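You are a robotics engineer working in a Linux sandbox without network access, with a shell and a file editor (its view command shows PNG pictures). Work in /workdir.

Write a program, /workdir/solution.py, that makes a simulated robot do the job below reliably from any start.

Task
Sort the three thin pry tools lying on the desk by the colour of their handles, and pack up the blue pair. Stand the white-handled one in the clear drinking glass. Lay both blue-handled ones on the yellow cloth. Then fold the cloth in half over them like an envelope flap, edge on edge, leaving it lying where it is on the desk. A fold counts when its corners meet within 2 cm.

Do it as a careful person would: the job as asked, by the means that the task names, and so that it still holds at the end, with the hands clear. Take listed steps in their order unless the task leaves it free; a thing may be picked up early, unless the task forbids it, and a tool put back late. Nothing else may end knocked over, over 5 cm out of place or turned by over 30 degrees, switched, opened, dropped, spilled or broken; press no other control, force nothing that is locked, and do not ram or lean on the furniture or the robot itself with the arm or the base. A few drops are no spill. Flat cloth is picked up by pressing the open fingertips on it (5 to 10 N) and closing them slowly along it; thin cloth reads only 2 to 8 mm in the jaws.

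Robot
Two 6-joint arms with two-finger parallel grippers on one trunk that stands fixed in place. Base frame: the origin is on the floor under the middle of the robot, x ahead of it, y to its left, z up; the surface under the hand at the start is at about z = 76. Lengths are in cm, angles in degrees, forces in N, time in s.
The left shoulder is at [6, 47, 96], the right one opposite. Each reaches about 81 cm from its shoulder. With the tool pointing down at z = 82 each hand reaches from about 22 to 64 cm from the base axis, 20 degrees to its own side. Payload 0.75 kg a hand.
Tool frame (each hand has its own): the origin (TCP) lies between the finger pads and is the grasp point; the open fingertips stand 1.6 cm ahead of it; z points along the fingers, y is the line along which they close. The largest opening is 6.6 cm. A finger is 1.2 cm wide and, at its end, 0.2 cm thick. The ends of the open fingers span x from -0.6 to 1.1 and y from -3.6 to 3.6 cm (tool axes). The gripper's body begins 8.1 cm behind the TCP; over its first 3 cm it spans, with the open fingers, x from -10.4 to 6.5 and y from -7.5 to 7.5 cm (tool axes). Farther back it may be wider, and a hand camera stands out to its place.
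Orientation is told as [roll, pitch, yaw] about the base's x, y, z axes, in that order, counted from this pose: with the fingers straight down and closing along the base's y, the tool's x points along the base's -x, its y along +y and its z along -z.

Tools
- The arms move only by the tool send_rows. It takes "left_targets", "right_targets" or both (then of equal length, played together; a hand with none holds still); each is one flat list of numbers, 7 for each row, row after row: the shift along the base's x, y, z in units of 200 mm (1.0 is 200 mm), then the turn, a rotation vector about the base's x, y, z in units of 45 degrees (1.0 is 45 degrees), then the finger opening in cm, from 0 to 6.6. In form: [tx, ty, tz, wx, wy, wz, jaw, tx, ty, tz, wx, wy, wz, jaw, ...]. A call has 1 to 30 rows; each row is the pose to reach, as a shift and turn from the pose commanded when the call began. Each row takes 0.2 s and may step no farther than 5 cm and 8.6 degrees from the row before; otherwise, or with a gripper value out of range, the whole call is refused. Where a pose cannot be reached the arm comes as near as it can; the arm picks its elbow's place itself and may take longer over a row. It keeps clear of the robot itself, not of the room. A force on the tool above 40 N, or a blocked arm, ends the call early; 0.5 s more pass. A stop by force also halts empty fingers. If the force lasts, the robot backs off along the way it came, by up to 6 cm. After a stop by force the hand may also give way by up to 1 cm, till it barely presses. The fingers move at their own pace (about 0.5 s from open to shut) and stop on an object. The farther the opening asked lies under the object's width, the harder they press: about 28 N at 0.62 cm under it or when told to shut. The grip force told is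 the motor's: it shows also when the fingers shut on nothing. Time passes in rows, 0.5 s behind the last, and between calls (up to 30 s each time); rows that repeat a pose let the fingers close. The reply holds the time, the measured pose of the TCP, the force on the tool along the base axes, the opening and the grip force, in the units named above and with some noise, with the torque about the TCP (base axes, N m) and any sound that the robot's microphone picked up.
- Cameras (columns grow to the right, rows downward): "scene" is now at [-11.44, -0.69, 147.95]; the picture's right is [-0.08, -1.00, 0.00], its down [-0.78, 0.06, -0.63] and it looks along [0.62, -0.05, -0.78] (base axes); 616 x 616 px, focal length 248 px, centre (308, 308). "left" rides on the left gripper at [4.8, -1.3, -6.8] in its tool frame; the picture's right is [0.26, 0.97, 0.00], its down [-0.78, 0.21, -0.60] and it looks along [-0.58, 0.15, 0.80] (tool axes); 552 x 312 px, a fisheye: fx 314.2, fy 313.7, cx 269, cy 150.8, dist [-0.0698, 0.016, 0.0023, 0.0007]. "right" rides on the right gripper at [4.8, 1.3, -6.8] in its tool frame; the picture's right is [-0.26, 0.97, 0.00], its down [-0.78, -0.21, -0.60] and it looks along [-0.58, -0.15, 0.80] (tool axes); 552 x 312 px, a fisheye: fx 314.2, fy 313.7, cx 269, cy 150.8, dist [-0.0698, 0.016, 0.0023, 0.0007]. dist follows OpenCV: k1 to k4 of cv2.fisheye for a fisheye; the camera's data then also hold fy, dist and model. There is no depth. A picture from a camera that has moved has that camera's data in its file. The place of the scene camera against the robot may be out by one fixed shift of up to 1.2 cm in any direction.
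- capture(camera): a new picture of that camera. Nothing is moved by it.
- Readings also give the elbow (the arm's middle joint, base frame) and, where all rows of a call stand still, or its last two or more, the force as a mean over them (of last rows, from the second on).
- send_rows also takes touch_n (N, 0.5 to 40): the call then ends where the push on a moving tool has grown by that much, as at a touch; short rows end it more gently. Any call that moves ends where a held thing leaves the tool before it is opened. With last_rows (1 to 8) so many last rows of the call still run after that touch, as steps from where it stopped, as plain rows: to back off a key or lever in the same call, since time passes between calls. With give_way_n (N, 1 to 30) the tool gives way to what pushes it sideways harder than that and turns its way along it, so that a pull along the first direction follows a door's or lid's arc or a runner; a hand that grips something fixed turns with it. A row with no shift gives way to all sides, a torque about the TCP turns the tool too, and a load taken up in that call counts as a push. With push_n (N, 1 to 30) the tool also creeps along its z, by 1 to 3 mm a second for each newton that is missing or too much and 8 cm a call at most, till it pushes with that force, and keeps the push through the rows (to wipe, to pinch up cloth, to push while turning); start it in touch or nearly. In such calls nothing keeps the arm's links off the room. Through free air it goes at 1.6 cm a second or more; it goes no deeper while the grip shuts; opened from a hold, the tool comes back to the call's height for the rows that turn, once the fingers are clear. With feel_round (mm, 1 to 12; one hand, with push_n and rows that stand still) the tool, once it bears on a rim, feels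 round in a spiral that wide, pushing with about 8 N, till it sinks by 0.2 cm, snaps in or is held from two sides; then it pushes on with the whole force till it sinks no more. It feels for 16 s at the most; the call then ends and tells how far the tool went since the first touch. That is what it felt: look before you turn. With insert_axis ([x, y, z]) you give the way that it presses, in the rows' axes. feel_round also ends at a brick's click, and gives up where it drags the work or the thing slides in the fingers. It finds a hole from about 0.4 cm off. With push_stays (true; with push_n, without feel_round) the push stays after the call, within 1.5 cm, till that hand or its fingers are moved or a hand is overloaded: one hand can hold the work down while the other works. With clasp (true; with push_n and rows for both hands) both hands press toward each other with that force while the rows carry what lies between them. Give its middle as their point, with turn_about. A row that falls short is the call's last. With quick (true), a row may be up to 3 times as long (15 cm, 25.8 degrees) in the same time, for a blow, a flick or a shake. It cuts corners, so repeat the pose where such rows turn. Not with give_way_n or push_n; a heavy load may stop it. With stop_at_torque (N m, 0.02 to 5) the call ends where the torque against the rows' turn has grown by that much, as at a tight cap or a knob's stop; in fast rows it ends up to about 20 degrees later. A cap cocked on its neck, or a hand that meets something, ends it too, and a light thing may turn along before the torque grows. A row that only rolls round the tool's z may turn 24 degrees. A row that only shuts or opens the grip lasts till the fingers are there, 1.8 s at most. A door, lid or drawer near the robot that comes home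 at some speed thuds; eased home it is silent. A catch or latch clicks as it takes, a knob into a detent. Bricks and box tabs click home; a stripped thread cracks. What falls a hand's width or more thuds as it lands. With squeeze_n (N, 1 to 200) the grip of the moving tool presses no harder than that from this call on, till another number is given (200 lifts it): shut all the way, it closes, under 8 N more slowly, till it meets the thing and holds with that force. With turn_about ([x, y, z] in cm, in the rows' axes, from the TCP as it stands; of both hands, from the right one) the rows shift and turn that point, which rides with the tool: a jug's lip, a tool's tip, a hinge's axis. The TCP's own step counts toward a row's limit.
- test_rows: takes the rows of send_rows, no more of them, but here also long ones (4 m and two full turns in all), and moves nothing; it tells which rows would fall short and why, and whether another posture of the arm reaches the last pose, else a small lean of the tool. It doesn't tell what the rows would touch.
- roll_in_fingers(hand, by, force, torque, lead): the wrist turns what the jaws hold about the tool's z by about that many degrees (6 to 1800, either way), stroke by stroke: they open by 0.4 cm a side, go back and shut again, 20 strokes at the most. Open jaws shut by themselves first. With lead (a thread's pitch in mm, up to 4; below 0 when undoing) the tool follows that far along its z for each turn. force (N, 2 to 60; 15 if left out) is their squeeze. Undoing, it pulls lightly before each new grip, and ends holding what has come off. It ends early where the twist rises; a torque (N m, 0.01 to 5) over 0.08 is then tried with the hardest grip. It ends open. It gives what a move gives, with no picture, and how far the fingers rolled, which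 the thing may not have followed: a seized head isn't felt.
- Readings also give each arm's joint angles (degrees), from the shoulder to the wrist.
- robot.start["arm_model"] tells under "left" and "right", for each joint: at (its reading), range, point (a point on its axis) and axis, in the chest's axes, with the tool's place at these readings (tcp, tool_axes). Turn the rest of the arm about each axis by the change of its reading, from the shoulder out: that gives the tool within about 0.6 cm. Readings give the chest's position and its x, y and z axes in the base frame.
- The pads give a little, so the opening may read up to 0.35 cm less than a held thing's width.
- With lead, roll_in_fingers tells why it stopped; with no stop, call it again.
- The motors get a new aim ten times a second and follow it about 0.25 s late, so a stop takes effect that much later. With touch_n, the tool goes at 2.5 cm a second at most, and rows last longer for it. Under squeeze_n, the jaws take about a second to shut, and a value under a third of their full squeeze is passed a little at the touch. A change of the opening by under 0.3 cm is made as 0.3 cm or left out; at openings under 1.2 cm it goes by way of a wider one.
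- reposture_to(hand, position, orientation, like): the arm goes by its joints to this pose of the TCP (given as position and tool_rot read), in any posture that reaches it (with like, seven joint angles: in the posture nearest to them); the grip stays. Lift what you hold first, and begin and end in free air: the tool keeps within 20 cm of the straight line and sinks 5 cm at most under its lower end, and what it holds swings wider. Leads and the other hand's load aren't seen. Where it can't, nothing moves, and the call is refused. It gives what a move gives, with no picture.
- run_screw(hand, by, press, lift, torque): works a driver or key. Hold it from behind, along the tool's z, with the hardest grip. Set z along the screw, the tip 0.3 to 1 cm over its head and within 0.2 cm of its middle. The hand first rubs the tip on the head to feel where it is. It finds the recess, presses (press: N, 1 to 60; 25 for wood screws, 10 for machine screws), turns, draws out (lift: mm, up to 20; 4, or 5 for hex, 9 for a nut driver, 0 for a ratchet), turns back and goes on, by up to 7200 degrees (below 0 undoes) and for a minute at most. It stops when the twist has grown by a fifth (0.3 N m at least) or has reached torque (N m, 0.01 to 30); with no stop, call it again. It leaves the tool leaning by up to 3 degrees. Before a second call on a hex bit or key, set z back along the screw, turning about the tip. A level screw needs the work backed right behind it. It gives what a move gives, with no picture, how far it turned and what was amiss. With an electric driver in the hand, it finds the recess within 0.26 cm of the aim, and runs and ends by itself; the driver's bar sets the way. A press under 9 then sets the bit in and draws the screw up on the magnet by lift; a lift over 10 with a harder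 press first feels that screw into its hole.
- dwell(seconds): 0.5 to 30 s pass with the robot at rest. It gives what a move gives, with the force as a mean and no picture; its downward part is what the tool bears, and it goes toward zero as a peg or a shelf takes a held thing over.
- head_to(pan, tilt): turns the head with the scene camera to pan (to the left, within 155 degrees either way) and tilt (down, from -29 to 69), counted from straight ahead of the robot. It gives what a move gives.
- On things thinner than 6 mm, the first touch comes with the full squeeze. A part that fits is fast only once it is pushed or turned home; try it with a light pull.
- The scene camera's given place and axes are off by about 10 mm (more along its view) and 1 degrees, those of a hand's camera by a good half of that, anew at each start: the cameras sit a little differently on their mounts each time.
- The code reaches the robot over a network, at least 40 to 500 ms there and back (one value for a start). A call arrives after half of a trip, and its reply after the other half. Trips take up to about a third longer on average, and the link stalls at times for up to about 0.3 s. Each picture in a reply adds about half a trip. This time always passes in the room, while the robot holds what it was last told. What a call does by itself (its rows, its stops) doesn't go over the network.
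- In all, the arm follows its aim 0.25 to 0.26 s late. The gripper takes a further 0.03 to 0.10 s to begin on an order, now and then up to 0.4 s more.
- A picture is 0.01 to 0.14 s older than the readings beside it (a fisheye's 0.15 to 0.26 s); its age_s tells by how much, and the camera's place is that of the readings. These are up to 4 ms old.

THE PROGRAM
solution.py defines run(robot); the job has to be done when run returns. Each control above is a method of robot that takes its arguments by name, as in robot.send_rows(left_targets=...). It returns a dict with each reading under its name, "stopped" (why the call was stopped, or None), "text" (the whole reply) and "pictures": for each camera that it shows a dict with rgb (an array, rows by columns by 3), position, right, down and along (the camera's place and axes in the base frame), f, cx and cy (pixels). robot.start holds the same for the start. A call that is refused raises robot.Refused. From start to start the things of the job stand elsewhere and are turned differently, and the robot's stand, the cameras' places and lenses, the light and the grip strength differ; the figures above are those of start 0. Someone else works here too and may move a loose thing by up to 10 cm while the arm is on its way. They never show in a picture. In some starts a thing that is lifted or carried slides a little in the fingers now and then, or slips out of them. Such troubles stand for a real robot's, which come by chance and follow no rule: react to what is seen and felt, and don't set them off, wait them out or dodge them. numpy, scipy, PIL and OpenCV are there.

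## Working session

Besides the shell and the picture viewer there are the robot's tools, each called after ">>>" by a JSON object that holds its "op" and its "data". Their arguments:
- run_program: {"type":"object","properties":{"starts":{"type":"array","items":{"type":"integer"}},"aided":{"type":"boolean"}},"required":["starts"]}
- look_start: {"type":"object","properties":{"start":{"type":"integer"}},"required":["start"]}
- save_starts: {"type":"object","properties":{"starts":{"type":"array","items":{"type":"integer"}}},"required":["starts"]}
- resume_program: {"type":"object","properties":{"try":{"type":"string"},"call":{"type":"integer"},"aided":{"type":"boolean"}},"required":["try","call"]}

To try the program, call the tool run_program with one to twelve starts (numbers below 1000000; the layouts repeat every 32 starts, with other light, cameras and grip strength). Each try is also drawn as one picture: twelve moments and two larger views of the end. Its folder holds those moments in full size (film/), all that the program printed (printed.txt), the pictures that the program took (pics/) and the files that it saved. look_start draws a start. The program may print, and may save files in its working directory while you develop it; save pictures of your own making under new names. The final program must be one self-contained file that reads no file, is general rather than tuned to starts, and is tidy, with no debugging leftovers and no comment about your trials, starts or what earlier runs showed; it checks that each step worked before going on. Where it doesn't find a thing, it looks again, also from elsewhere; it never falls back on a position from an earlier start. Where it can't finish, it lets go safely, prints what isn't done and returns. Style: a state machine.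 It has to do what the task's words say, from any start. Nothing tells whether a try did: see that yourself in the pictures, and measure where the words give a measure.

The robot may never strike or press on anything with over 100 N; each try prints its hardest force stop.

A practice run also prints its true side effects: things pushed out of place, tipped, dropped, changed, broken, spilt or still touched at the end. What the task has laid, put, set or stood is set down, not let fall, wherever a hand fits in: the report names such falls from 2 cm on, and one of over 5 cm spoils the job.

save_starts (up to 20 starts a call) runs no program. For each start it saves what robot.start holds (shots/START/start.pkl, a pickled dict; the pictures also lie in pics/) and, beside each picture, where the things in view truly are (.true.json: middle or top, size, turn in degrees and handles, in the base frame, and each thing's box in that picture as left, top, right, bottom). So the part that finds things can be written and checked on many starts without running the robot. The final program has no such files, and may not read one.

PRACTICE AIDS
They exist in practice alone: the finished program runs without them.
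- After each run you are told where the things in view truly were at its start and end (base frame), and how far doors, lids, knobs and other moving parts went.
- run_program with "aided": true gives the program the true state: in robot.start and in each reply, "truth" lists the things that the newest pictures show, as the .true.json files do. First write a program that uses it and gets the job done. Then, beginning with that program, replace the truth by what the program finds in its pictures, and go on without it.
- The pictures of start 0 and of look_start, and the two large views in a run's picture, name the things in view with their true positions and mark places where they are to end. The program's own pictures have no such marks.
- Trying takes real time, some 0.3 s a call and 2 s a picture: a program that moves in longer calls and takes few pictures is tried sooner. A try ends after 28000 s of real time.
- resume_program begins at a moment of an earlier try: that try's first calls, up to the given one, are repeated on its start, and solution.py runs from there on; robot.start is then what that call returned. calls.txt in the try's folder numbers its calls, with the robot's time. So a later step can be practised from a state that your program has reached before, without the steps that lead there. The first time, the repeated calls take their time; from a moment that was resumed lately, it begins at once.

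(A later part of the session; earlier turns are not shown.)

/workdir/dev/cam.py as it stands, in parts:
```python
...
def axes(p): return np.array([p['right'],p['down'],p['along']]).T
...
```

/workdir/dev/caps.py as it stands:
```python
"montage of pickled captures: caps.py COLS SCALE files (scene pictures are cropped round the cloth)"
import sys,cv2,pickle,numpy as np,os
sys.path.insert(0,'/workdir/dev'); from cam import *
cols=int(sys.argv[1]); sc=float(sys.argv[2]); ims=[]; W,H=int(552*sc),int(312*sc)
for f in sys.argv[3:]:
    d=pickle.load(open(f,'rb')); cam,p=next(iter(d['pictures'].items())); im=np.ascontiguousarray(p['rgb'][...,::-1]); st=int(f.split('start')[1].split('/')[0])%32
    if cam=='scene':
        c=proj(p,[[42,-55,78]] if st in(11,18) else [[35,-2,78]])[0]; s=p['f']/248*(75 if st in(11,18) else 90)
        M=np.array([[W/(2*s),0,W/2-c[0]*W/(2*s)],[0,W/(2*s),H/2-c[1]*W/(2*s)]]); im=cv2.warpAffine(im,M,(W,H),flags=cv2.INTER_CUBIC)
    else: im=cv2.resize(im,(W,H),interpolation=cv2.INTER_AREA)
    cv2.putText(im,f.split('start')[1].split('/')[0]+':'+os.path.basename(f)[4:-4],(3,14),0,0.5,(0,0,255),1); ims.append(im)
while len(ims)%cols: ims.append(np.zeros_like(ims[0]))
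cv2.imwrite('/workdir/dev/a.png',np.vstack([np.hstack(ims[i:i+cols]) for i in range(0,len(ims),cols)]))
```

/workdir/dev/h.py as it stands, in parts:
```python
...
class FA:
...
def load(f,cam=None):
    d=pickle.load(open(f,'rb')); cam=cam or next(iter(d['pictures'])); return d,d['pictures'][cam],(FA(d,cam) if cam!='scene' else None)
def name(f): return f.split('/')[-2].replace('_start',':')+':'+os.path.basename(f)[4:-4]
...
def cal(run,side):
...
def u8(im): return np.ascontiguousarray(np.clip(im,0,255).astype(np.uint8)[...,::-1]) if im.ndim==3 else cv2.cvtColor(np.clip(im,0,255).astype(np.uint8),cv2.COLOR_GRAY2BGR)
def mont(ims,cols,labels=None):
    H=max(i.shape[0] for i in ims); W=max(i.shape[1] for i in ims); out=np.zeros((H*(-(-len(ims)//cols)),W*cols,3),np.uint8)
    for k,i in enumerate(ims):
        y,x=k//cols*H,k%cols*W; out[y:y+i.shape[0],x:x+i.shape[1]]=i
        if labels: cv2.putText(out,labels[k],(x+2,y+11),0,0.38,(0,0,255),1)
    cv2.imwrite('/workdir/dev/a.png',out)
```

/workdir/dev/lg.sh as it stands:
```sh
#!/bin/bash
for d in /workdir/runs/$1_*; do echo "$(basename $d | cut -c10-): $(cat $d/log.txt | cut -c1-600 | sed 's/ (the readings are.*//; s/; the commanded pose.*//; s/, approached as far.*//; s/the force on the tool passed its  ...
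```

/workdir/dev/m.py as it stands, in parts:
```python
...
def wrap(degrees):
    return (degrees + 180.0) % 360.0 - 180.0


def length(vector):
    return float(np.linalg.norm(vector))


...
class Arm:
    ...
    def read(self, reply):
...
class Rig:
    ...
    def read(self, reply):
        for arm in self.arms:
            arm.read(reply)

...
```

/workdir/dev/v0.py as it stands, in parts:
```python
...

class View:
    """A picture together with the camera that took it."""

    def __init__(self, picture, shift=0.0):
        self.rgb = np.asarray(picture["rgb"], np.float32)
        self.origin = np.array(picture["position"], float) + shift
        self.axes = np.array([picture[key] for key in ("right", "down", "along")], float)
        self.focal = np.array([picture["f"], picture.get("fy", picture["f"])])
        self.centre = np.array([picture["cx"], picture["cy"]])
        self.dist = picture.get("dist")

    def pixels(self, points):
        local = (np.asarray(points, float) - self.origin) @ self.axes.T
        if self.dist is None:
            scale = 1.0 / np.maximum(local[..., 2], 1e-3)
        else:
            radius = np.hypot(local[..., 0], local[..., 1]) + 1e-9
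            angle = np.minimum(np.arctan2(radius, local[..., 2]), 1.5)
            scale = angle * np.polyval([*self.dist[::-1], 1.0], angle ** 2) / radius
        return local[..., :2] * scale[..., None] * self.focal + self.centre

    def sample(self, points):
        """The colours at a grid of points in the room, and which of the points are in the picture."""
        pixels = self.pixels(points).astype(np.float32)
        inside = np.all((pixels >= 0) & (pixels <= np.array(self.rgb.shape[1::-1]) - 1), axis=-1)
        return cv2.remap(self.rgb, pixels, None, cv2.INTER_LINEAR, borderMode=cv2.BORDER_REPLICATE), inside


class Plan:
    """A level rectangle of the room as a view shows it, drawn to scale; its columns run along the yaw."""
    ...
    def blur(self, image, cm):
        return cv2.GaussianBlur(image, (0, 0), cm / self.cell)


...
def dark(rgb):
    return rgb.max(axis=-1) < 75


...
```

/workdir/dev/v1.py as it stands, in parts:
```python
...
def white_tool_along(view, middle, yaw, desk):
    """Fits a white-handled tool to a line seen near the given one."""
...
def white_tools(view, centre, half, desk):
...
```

```bash
cd /workdir; bash dev/lg.sh 033
```

```text
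14: 0 z 77.2 77.5 g0.24/-45 g0.72/45 held [1.9 -1.1 3.] [1.6 1.6 3.] lag -0.0 0.1 LAID [0.7 0.1 0.8] [-0.7 0.6 0.6] 1.1 1.1 drag [-0.1 -0.] [-0.3 -0.] Done. 
10: 1 z 77.1 76.6 g0.24/-45 g0.65/45 held [1.5 -0.9 2.5] [1.4 1.2 2.1] lag 0.0 -0.0 LAID [0.9 0.2 0.7] [0.1 0.7 1.] 1.2 1.2 drag [-0.1 -0.] [-0.1 0.1] Done. 
5: 2 z 77.3 77.1 g0.42/-45 g0.5/45 held [1.7 -0.9 3.] [1.4 1. 2.5] lag -0.1 0.0 LAID [0.4 -0.1 0.8] [-0.6 0.3 1.] 0.9 1.2 drag [-0.1 -0.] [-0.2 -0.] Done. 
9: 3 pick_white: the white tool is not where it was pick_blue: left hand out of reach pick_blue: left hand out of reach pick_blue: left hand out of reach pick_blue: left hand out of reach pick_blue: left hand out of reach pick_blue: left hand out of reach Not done: lay both blue tools on the cloth; fold the cloth 
12: 4 z 77.3 77.1 g0.5/-46 g0.6/44 held [1.6 -0.8 2.8] [1.1 1.3 2.5] lag 0.1 -0.0 LAID [0.8 0.2 0.6] [-0.7 0.6 0.9] 1.0 1.3 drag [-0.1 -0.] [-0.3 0.1] Done. 
117: 5 lay_blue: the cloth is not under the tool lay_blue: the cloth is not under the tool lay_blue: the cloth is not under the tool lay_blue: the cloth is not under the tool lay_blue: the cloth is not under the tool lay_blue: the cloth is not under the tool Not done: lay both blue tools on the cloth; fold the cloth 
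8: 6 pick_blue: the blue tool is not where it was lay_blue: the cloth is not under the tool lay_blue: the cloth is not under the tool lay_blue: the cloth is not under the tool lay_blue: the cloth is not under the tool lay_blue: the cloth is not under the tool lay_blue: the cloth is not under the tool Not done: lay both blue tools on the cloth; fold the cloth 
16: 7 pick_white: the white tool is not where it was pick_white: no white tool is to be seen pick_white: no white tool is to be seen pick_white: no white tool is to be seen pick_white: no white tool is to be seen pick_white: no white tool is to be seen Not done: stand the white tool in the glass; lay both blue tools on the cloth; fold the cloth 
```

```bash
cd /workdir && ls runs/033_start16 runs/033_start9 | grep cap | tr '\n' ' '; python3 dev/caps.py 3 0.75 runs/033_start16/cap_{05,06,07,08,09,10,11,12,13}_*
```

```text
cap_00_seecloth_scene.pkl cap_01_seecloth_scene.pkl cap_02_checkcamera_right.pkl cap_03_checkcamera_left.pkl cap_04_alignscenecamera_left.pkl cap_05_viewsround_left.pkl cap_06_seeglass_left.pkl cap_07_viewsround_left.pkl cap_08_viewsround_left.pkl cap_09_viewsround_left.pkl cap_10_viewsround_left.pkl cap_11_viewsround_left.pkl cap_12_viewsround_left.pkl cap_13_pick_left.pkl cap_14_pick_left.pkl cap_15_viewsround_left.pkl cap_16_viewsround_left.pkl cap_17_viewsround_left.pkl cap_18_viewsround_left.pkl cap_19_viewsround_left.pkl cap_00_seecloth_scene.pkl cap_01_seecloth_scene.pkl cap_02_checkcamera_right.pkl cap_03_alignscenecamera_left.pkl cap_04_viewsround_left.pkl cap_05_seeglass_left.pkl cap_06_seeglass_left.pkl cap_07_viewsround_left.pkl cap_08_viewsround_left.pkl cap_09_pick_left.pkl cap_10_pick_left.pkl cap_11_viewsround_left.pkl cap_12_pick_left.pkl cap_13_pick_left.pkl cap_14_pick_left.pkl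 cap_15_seeglass_left.pkl cap_16_seeglass_left.pkl cap_17_viewsround_left.pkl cap_18_viewsround_left.pkl cap_19_viewsround_left.pkl cap_20_viewsround_left.pkl cap_21_viewsround_left.pkl cap_22_viewsround_left.pkl cap_23_viewsround_left.pkl cap_24_viewsround_left.pkl cap_25_viewsround_left.pkl cap_26_viewsround_left.pkl cap_27_viewsround_left.pkl cap_28_viewsround_left.pkl cap_29_viewsround_left.pkl cap_30_viewsround_left.pkl cap_31_viewsround_left.pkl cap_32_viewsround_left.pkl cap_33_viewsround_left.pkl cap_34_viewsround_left.pkl cap_35_viewsround_left.pkl cap_36_viewsround_left.pkl cap_37_viewsround_left.pkl cap_38_viewsround_left.pkl cap_39_viewsround_left.pkl cap_40_viewsround_left.pkl 
```

View /workdir/dev/a.png

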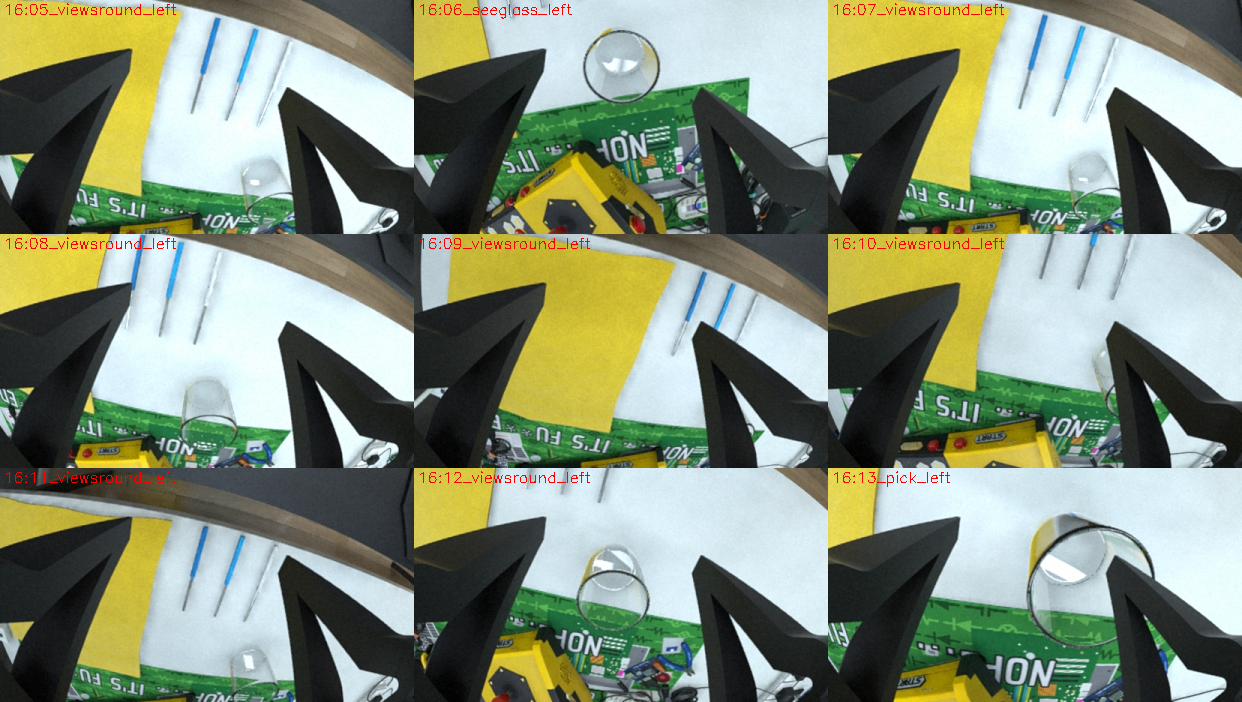

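```bash
cd /workdir && cat > dev/c2.py <<'EOF'
import os,sys; os.chdir('/workdir'); exec(open('dev/h.py').read())
def V(f):
    d=pickle.load(open(f,'rb')); cam=next(iter(d['pictures'])); a=FA(d,cam); return d,View(d['pictures'][cam],a.axes@d['cal'][cam]),a
ims=[]
for f in sorted(glob.glob('runs/033_start16/cap_*'))[7:14]:
    d,v,a=V(f); T=white_tools(v,np.array([33.,20]),22.,76.); t=white_tool_along(v,np.array([30.3,24.]),0.,76.)
    print(name(f),[(t.middle,round(t.yaw),round(t.score,2)) for t in T],t and (t.middle,round(t.yaw),round(t.score,2)))
    ims.append(u8((Plan(v,(30.3,22.),(10,5),76.35,0.05).rgb-150)*2.4))
mont(ims[:2]+ims[4:5],3)
EOF
python3 dev/c2.py
```

```text
033:16:07_viewsround_left [(array([51.99,  9.29]), 4, np.float32(0.51))] (array([30.89, 24.36]), -179, np.float32(0.71))
033:16:08_viewsround_left [] (array([31.19, 24.52]), 1, np.float32(0.9))
033:16:09_viewsround_left [] None
033:16:10_viewsround_left [] None
033:16:11_viewsround_left [] (array([31.49, 24.42]), -179, np.float32(0.56))
033:16:12_viewsround_left [(array([46.2 , 25.32]), -6, np.float32(0.67))] None
033:16:13_pick_left [(array([46.2 , 38.48]), -122, np.float32(0.67)), (array([45.2, 26.6]), -18, np.float32(0.55))] None
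```

View /workdir/dev/a.png

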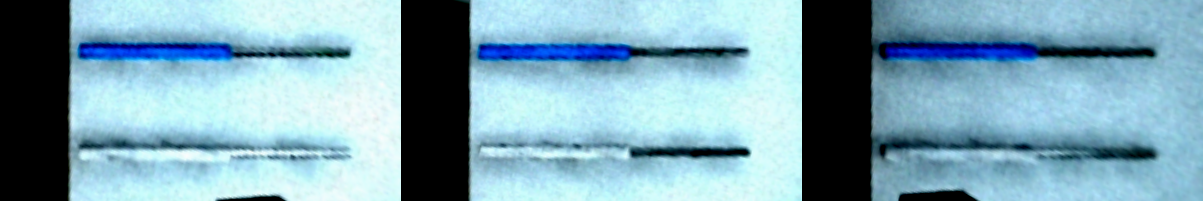

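>>> {"op": "save_starts", "data": {"starts": [200,201,202,203,204,205,206,207,208,209,210,211,212,213,214,215,216,217,218,219]}}

```text
shots/200: start.pkl, pics/000_scene.true.json, pics/000_right.true.json, pics/000_left.true.json
shots/201: start.pkl, pics/000_scene.true.json, pics/000_right.true.json, pics/000_left.true.json
shots/202: start.pkl, pics/000_scene.true.json, pics/000_right.true.json, pics/000_left.true.json
shots/203: start.pkl, pics/000_scene.true.json, pics/000_right.true.json, pics/000_left.true.json
shots/204: start.pkl, pics/000_scene.true.json, pics/000_right.true.json, pics/000_left.true.json
shots/205: start.pkl, pics/000_scene.true.json, pics/000_right.true.json, pics/000_left.true.json
shots/206: start.pkl, pics/000_scene.true.json, pics/000_right.true.json, pics/000_left.true.json
shots/207: start.pkl, pics/000_scene.true.json, pics/000_right.true.json, pics/000_left.true.json
shots/208: start.pkl, pics/000_scene.true.json, pics/000_right.true.json, pics/000_left.true.json
shots/209: start.pkl, pics/000_scene.true.json, pics/000_right.true.json, pics/000_left.true.json
shots/210: start.pkl, pics/000_scene.true.json, pics/000_right.true.json, pics/000_left.true.json
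shots/211: start.pkl, pics/000_scene.true.json, pics/000_right.true.json, pics/000_left.true.json
shots/212: start.pkl, pics/000_scene.true.json, pics/000_right.true.json, pics/000_left.true.json
shots/213: start.pkl, pics/000_scene.true.json, pics/000_right.true.json, pics/000_left.true.json
shots/214: start.pkl, pics/000_scene.true.json, pics/000_right.true.json, pics/000_left.true.json
shots/215: start.pkl, pics/000_scene.true.json, pics/000_right.true.json, pics/000_left.true.json
shots/216: start.pkl, pics/000_scene.true.json, pics/000_right.true.json, pics/000_left.true.json
shots/217: start.pkl, pics/000_scene.true.json, pics/000_right.true.json, pics/000_left.true.json
shots/218: start.pkl, pics/000_scene.true.json, pics/000_right.true.json, pics/000_left.true.json
shots/219: start.pkl, pics/000_scene.true.json, pics/000_right.true.json, pics/000_left.true.json
```

```bash
cd /workdir && cat > dev/c3.py <<'EOF'
import os,sys; os.chdir('/workdir'); exec(open('dev/h.py').read())
rows={'left':[], 'scene':[], 'right':[]}
for D in sorted(glob.glob('shots/*'),key=lambda s:int(s[6:])):
    d=pickle.load(open(D+'/start.pkl','rb'))
    for cam in rows:
        rgb=d['pictures'][cam]['rgb'].astype(float).reshape(-1,3); mn,mx=rgb.min(1),rgb.max(1)
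        g=rgb[(mn>0.7*mx)&(mx>120)]; 
        y=rgb[(rgb[:,0]>100)&(rgb[:,2]<0.5*rgb[:,1])&(rgb[:,0]>0.8*rgb[:,1])]
        if len(g)>3000: rows[cam].append([int(D[6:]),*np.median(g[g.min(1)>np.percentile(g.min(1),50)],0),*(np.median(y,0) if len(y)>500 else [np.nan]*3)])
for cam,r in rows.items():
    r=np.array(r); print(cam,len(r))
    for n,v in (('G',r[:,2]),('r/g',r[:,1]/r[:,2]),('b/g',r[:,3]/r[:,2]),('b/r',r[:,3]/r[:,1]),('y g/r',r[:,5]/r[:,4]),('y b/g',r[:,6]/r[:,5]),('y r',r[:,4])): print('  ',n,np.nanpercentile(v,[0,10,50,90,100]))
EOF
python3 dev/c3.py
```

```text
left 52
   G [174.  193.1 218.5 254.9 255. ]
   r/g [0.92 0.99 1.01 1.04 1.08]
   b/g [0.9  0.93 0.96 1.   1.03]
   b/r [0.84 0.9  0.96 1.   1.12]
   y g/r [0.72 0.78 0.82 0.85 0.92]
   y b/g [0.13 0.25 0.28 0.31 0.32]
   y r [149.  174.4 210.5 228.2 246. ]
scene 52
   G [200.  214.2 230.5 248.  255. ]
   r/g [0.93 0.97 1.01 1.04 1.06]
   b/g [0.92 0.93 0.96 1.   1.01]
   b/r [0.87 0.9  0.94 1.01 1.08]
   y g/r [0.79 0.81 0.83 0.87 0.91]
   y b/g [0.25 0.27 0.28 0.32 0.39]
   y r [179.  200.1 226.  241.  252. ]
right 52
   G [179.  197.3 222.5 244.7 255. ]
   r/g [0.9  0.97 1.01 1.04 1.13]
   b/g [0.89 0.94 0.97 1.01 1.06]
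   b/r [0.79 0.92 0.96 1.03 1.12]
   y g/r [0.75 0.82 0.84 0.88 0.99]
   y b/g [0.23 0.24 0.26 0.3  0.41]
   y r [193.  195.4 224.  246.9 255. ]
```

```bash
cd /workdir && python3 - <<'EOF'
v=open('dev/v0.py').read()
v=v.replace('''        self.rgb = np.asarray(picture["rgb"], np.float32)
''','''        self.rgb = balanced(np.asarray(picture["rgb"], np.float32))
''').replace('''class View:
''','''def balanced(rgb):
    """The picture with its colour cast taken out, judged by its brightest pale parts."""
    low, high = rgb.min(axis=-1), rgb.max(axis=-1)
    pale = (low > 0.7 * high) & (high > 120.0)
    if pale.mean() < 0.02:
        return rgb
    white = np.median(rgb[pale & (low >= np.median(low[pale]))], axis=0)
    return rgb * (white.mean() / white)


class View:
''')
open('dev/v0.py','w').write(v)
EOF
cat > dev/ds.py <<'EOF'
"data set of hand views with the true flat tools"
import os,sys; os.chdir('/workdir'); exec(open('dev/h.py').read())
def V(f,rgb=None):
    d=pickle.load(open(f,'rb')); cam=next(iter(d['pictures'])); 
    if cam=='scene': return d,View(d['pictures'][cam]),None
    a=FA(d,cam); p=d['pictures'][cam]
    if rgb: p=dict(p,rgb=rgb(p['rgb']))
    return d,View(p,a.axes@(d['cal'][cam] if 'cal' in d else cal(os.path.dirname(f),cam))),a
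def white_home(f):
    st=int(f.split('start')[1].split('/')[0])%32
    return (np.array([59.4,-32.6]),-45.) if st in(11,18) else (np.array([30.3,24.-5*(st==25)]),0.)
def shown(v,a,m,yaw):
    s=Plan(v,m,(7.2,0.8),76.35,0.2,yaw); return s.seen.all() and dark(s.blur(s.rgb,0.3)).mean()<0.02
if __name__=='__main__':
    out=[]
    for f in sorted(glob.glob('runs/*/cap_*_left.pkl')+glob.glob('runs/*/cap_*_right.pkl')):
        try: d,v,a=V(f)
        except Exception as e: continue
        m,yaw=white_home(f); T=[t for t in d.get('truth') or [] if t['name']=='pry tool']
        if T and yaw<0: pass
        w=[t for t in T if length(np.array(t['centre'][:2])-m)<0.7]
        if w and shown(v,a,m,yaw): out.append(f)
    json.dump(out,open('dev/white.json','w')); print(len(out),len({f.split('/')[1].split('start')[1] for f in out}))
EOF
python3 - <<'EOF'
import json,glob
T=json.load(open('/workdir/shots/11/pics/000_scene.true.json')); T=T if isinstance(T,list) else T.get('things',T)
print([t for t in T if t['name']=='pry tool'])
EOF
python3 dev/ds.py
```

```text
[{'name': 'pry tool', 'centre': [59.6, -32.7, 76.4], 'size': [0.7, 0.7, 13.5], 'yaw': -135.0, 'tilt': 90, 'foot_top_z': [76.0, 76.7], 'box': [206, 375, 217, 403]}, {'name': 'pry tool', 'centre': [56.0, -36.2, 76.4], 'size': [0.7, 0.7, 13.5], 'yaw': -135.0, 'tilt': 90, 'foot_top_z': [76.0, 76.7], 'box': [220, 375, 229, 403]}, {'name': 'pry tool', 'centre': [52.5, -39.8, 76.4], 'size': [0.7, 0.7, 13.5], 'yaw': -135.0, 'tilt': 90, 'foot_top_z': [76.0, 76.7], 'box': [233, 374, 242, 402]}]
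56 25
```

```bash
cd /workdir && cat > dev/c4.py <<'EOF'
exec(open('/workdir/dev/ds.py').read().split("if __name__")[0])
F=json.load(open('dev/white.json')); ims=[];L=[]
for f in F:
    d,v,a=V(f); m,yaw=white_home(f); t=white_tool_along(v,m,yaw,76.)
    c=t.middle if t else m; y=(t.yaw if abs(wrap(t.yaw-yaw))<90 else t.yaw+180) if t else yaw
    s=Plan(v,c,(9,2.0),76.35,0.075,y); g=s.rgb/np.median(s.rgb[np.abs(s.across)>1.4].reshape(-1,3),0)
    ims.append(u8((g-0.65)*520)); L.append(f"{f.split('start')[1].split('/')[0]} h{v.origin[2]-76:.0f} "+(f"{t.score:.2f}"+(' REV' if abs(wrap(t.yaw-yaw))>90 else '') if t else 'none'))
mont(ims,5,L)
EOF
python3 dev/c4.py
```

```text
(no output)
```

View /workdir/dev/a.png

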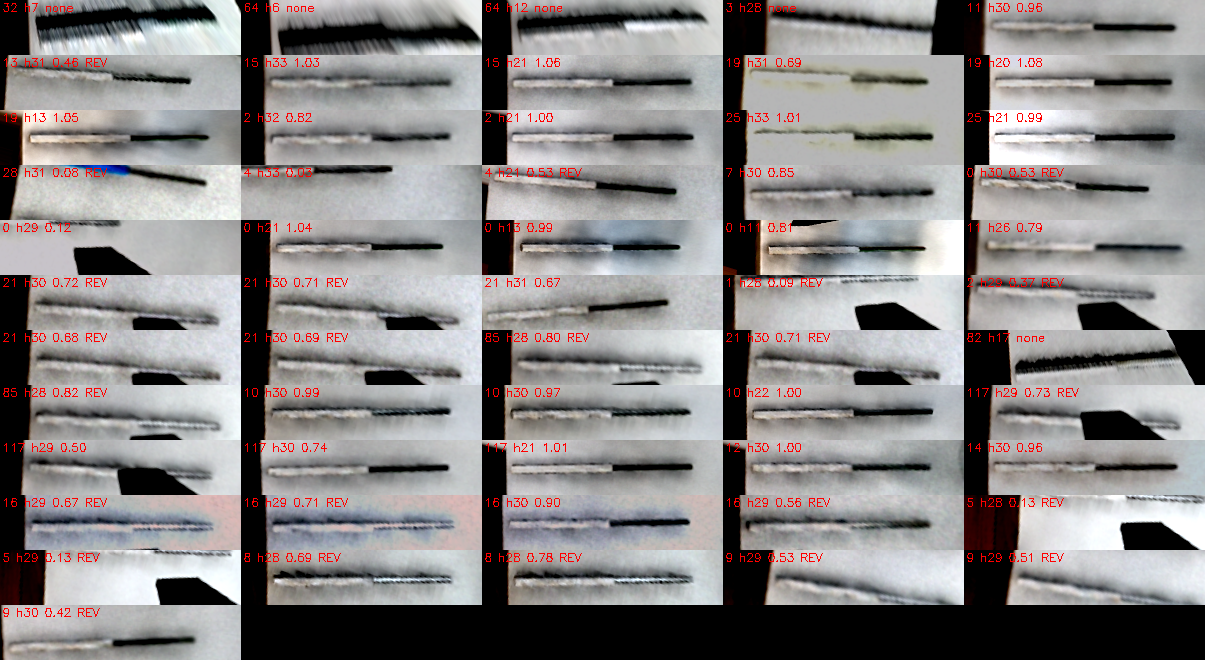

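```bash
cd /workdir && ls runs/033_start8 runs/033_start117 | grep cap | cut -c5- | sed 's/.pkl//; s/_left//' | tr '\n' ' '; python3 dev/caps.py 3 0.7 $(ls runs/033_start8/cap_*layblue* | head -3) $(ls runs/033_start117/cap_*layblue* | head -3) runs/033_start9/cap_{17,18,19}_*; python3 - <<'EOF'
import pickle,glob,numpy as np
for f in sorted(glob.glob('/workdir/runs/033_start117/cap_*'))[:26]:
    d=pickle.load(open(f,'rb')); g=[t['centre'] for t in d['truth'] if t['name']=='rinsing glass']
    print(f.split('cap_')[1][:-4],g and g[0][:2],d['left_position'],end=' | ')
EOF
```

```text
00_seecloth_scene 01_seecloth_scene 02_checkcamera_right 03_alignscenecamera 04_viewsround 05_seeglass 06_viewsround 07_viewsround 08_pick 09_pick 10_pick 11_seeglass 12_seeglass 13_viewsround 14_pick 15_pick 16_pick 17_layblue 18_checkblue 19_viewsround 20_pick 21_pick 22_pick 23_layblue 24_seecloth_scene 25_layblue 26_seecloth_scene 27_layblue 28_seecloth_scene 29_layblue 30_seecloth_scene 31_layblue 32_seecloth_scene 33_layblue 34_seecloth_scene 00_seecloth_scene 01_seecloth_scene 02_checkcamera_right 03_checkcamera 04_alignscenecamera 05_viewsround 06_seeglass 07_viewsround 08_pick 09_pick 10_pick 11_seeglass 12_seeglass 13_viewsround 14_pick 15_pick 16_viewsround 17_pick 18_pick 19_pick 20_layblue 21_checkblue 22_viewsround 23_pick 24_pick 25_pick 26_layblue 27_seecloth_scene 28_layblue 29_seecloth_scene 30_layblue 31_seecloth_scene 32_layblue 33_seecloth_scene 34_layblue 35_seecloth_scene 36_layblue 37_seecloth_scene 00_seecloth_scene [49.1, 15.3] [32.03, 31.93, 104.5] | 01_seecloth_scene [49.1, 15.3] [32.03, 31.93, 104.5] | 02_checkcamera_right [49.1, 15.3] [31.94, 31.97, 104.43] | 03_alignscenecamera_left [49.1, 15.3] [22.59, 6.96, 87.26] | 04_viewsround_left [49.1, 15.3] [25.32, 11.53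, 97.55] | 05_seeglass_left [49.1, 15.3] [44.77, 16.96, 100.58] | 06_viewsround_left [49.1, 15.3] [25.68, 11.86, 97.63] | 07_viewsround_left [49.1, 15.3] [25.3, 21.85, 98.22] | 08_pick_left [49.1, 15.3] [27.65, 23.36, 89.17] | 09_pick_left [49.1, 15.3] [26.24, 24.43, 81.66] | 10_pick_left [49.1, 15.3] [26.35, 24.1, 79.55] | 11_seeglass_left [49.1, 15.3] [47.03, 15.62, 97.26] | 12_seeglass_left [48.3, 14.5] [44.78, 16.35, 99.26] | 13_viewsround_left [48.3, 14.5] [25.63, 21.72, 98.19] | 14_pick_left [48.3, 14.5] [27.7, 18.41, 89.03] | 15_pick_left [48.3, 14.5] [27.77, 19.47, 81.67] | 16_pick_left [48.3, 14.5] [27.86, 19.12, 79.44] | 17_layblue_left [48.3, 14.5] [33.43, -2.48, 83.5] | 18_checkblue_left [48.3, 14.5] [31.26, 0.93, 89.78] | 19_viewsround_left [48.3, 14.5] [25.6, 16.53, 98.02] | 20_pick_left [48.3, 14.5] [27.87, 13.27, 89.03] | 21_pick_left [48.3, 14.5] [27.63, 14.6, 81.56] | 22_pick_left [48.3, 14.5] [27.99, 14.03, 79.49] | 23_layblue_left [48.3, 14.5] [30.31, -3.95, 83.41] | 24_seecloth_scene [48.3, 14.5] [32.06, 31.58, 104.61] | 25_layblue_left [48.3, 14.5] [30.34, -3.78, 83.51] | 
```

View /workdir/dev/a.png

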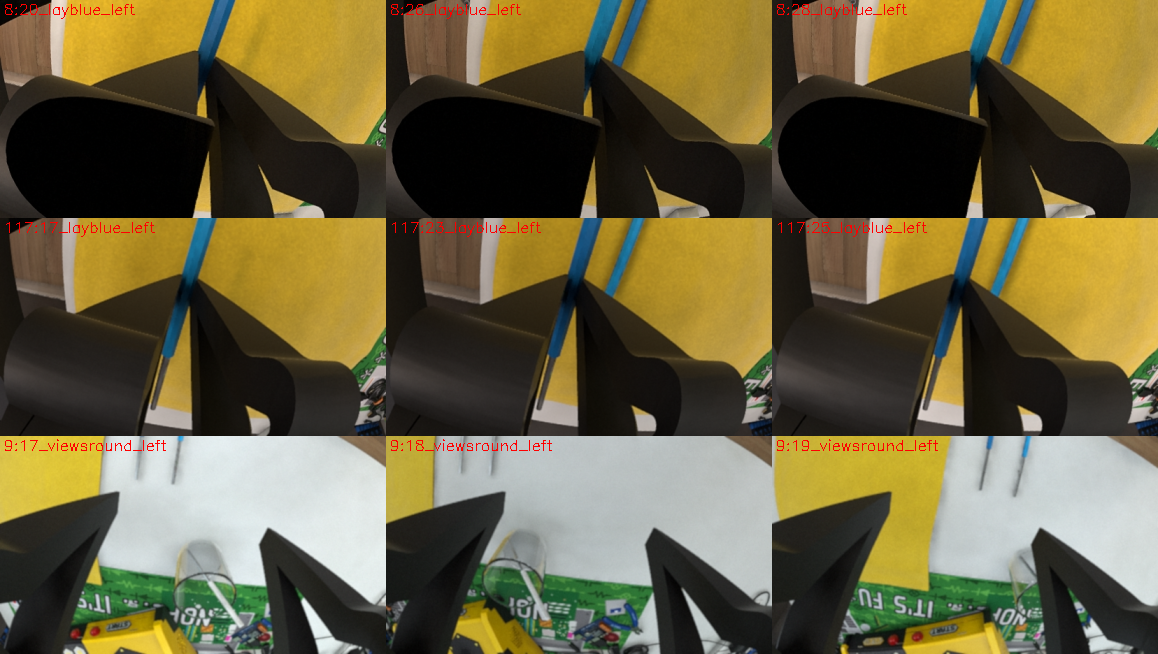

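```bash
cd /workdir && python3 - <<'EOF'
import pickle,glob,numpy as np
for f in sorted(glob.glob('/workdir/runs/033_start9/cap_*'))[4:23]:
    d=pickle.load(open(f,'rb')); g=[t['centre'][:2] for t in d['truth'] if t['name']=='pry tool']
    print(f.split('cap_')[1][:-9],d['left_position'],d['left_tool_rot'],d['left_joint angles'][1:4:2],g[:1])
EOF
cat runs/033_start9/log.txt | head -4
```

```text
04_viewsround [26.03, 12.51, 97.43] [1.3, 7.6, -1.2] [12.8, 90.1] [[30.3, 24.0]]
05_seeglass [45.95, 27.98, 100.74] [-0.6, 10.0, -22.9] [24.1, 66.9] [[30.3, 24.0]]
06_seeglass [44.98, 25.97, 100.75] [-0.6, 9.9, -25.8] [24.2, 66.8] [[30.3, 24.0]]
07_viewsround [26.01, 12.84, 97.93] [1.5, 7.1, -1.2] [12.0, 90.2] [[30.3, 24.0]]
08_viewsround [26.21, 22.58, 98.27] [0.7, 7.3, -1.3] [-2.4, 108.1] [[30.3, 24.0]]
09_pick [28.33, 24.16, 89.05] [-0.3, 12.1, 4.2] [7.1, 116.1] [[30.3, 24.0]]
10_pick [26.67, 25.14, 81.66] [-0.7, -0.8, 3.0] [9.0, 131.3] [[37.8, 21.8]]
11_viewsround [26.1, 23.17, 98.93] [-0.1, 6.3, -1.2] [-4.4, 109.1] [[37.8, 21.8]]
12_pick [36.33, 22.69, 89.01] [-0.1, 12.2, 3.3] [19.1, 98.4] [[37.8, 21.8]]
13_pick [34.64, 22.7, 81.72] [-0.6, -0.5, 2.9] [19.3, 114.2] [[37.8, 21.8]]
14_pick [34.76, 22.51, 79.53] [-0.1, 0.0, 2.9] [22.9, 113.7] [[37.8, 21.8]]
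15_seeglass [47.21, 25.33, 97.57] [-0.6, 1.8, -26.2] [23.4, 73.5] [[50.3, 23.2]]
16_seeglass [45.32, 25.29, 99.69] [-0.5, 9.7, -27.0] [25.5, 66.6] [[48.1, 26.2]]
17_viewsround [34.26, 20.54, 97.93] [1.0, 7.7, -1.2] [11.3, 91.4] [[48.1, 26.2]]
18_viewsround [34.24, 30.49, 98.03] [0.3, 7.9, -1.1] [0.7, 105.0] [[48.1, 26.2]]
19_viewsround [33.67, 10.97, 98.59] [0.2, 6.5, -1.4] [22.7, 72.9] [[48.1, 26.2]]
20_viewsround [43.53, 20.25, 98.56] [-0.2, 6.8, -1.2] [25.1, 69.1] [[48.1, 26.2]]
21_viewsround [33.96, 20.48, 97.42] [1.6, 9.2, -1.3] [12.1, 91.3] [[48.1, 26.2]]
22_viewsround [34.23, 30.41, 97.76] [1.2, 9.3, -1.3] [1.9, 104.2] [[48.1, 26.2]]
3 
pick_white: the white tool is not where it was
pick_blue: left hand out of reach, approached as far as the arm can
pick_blue: left hand out of reach, approached as far as the arm can
```

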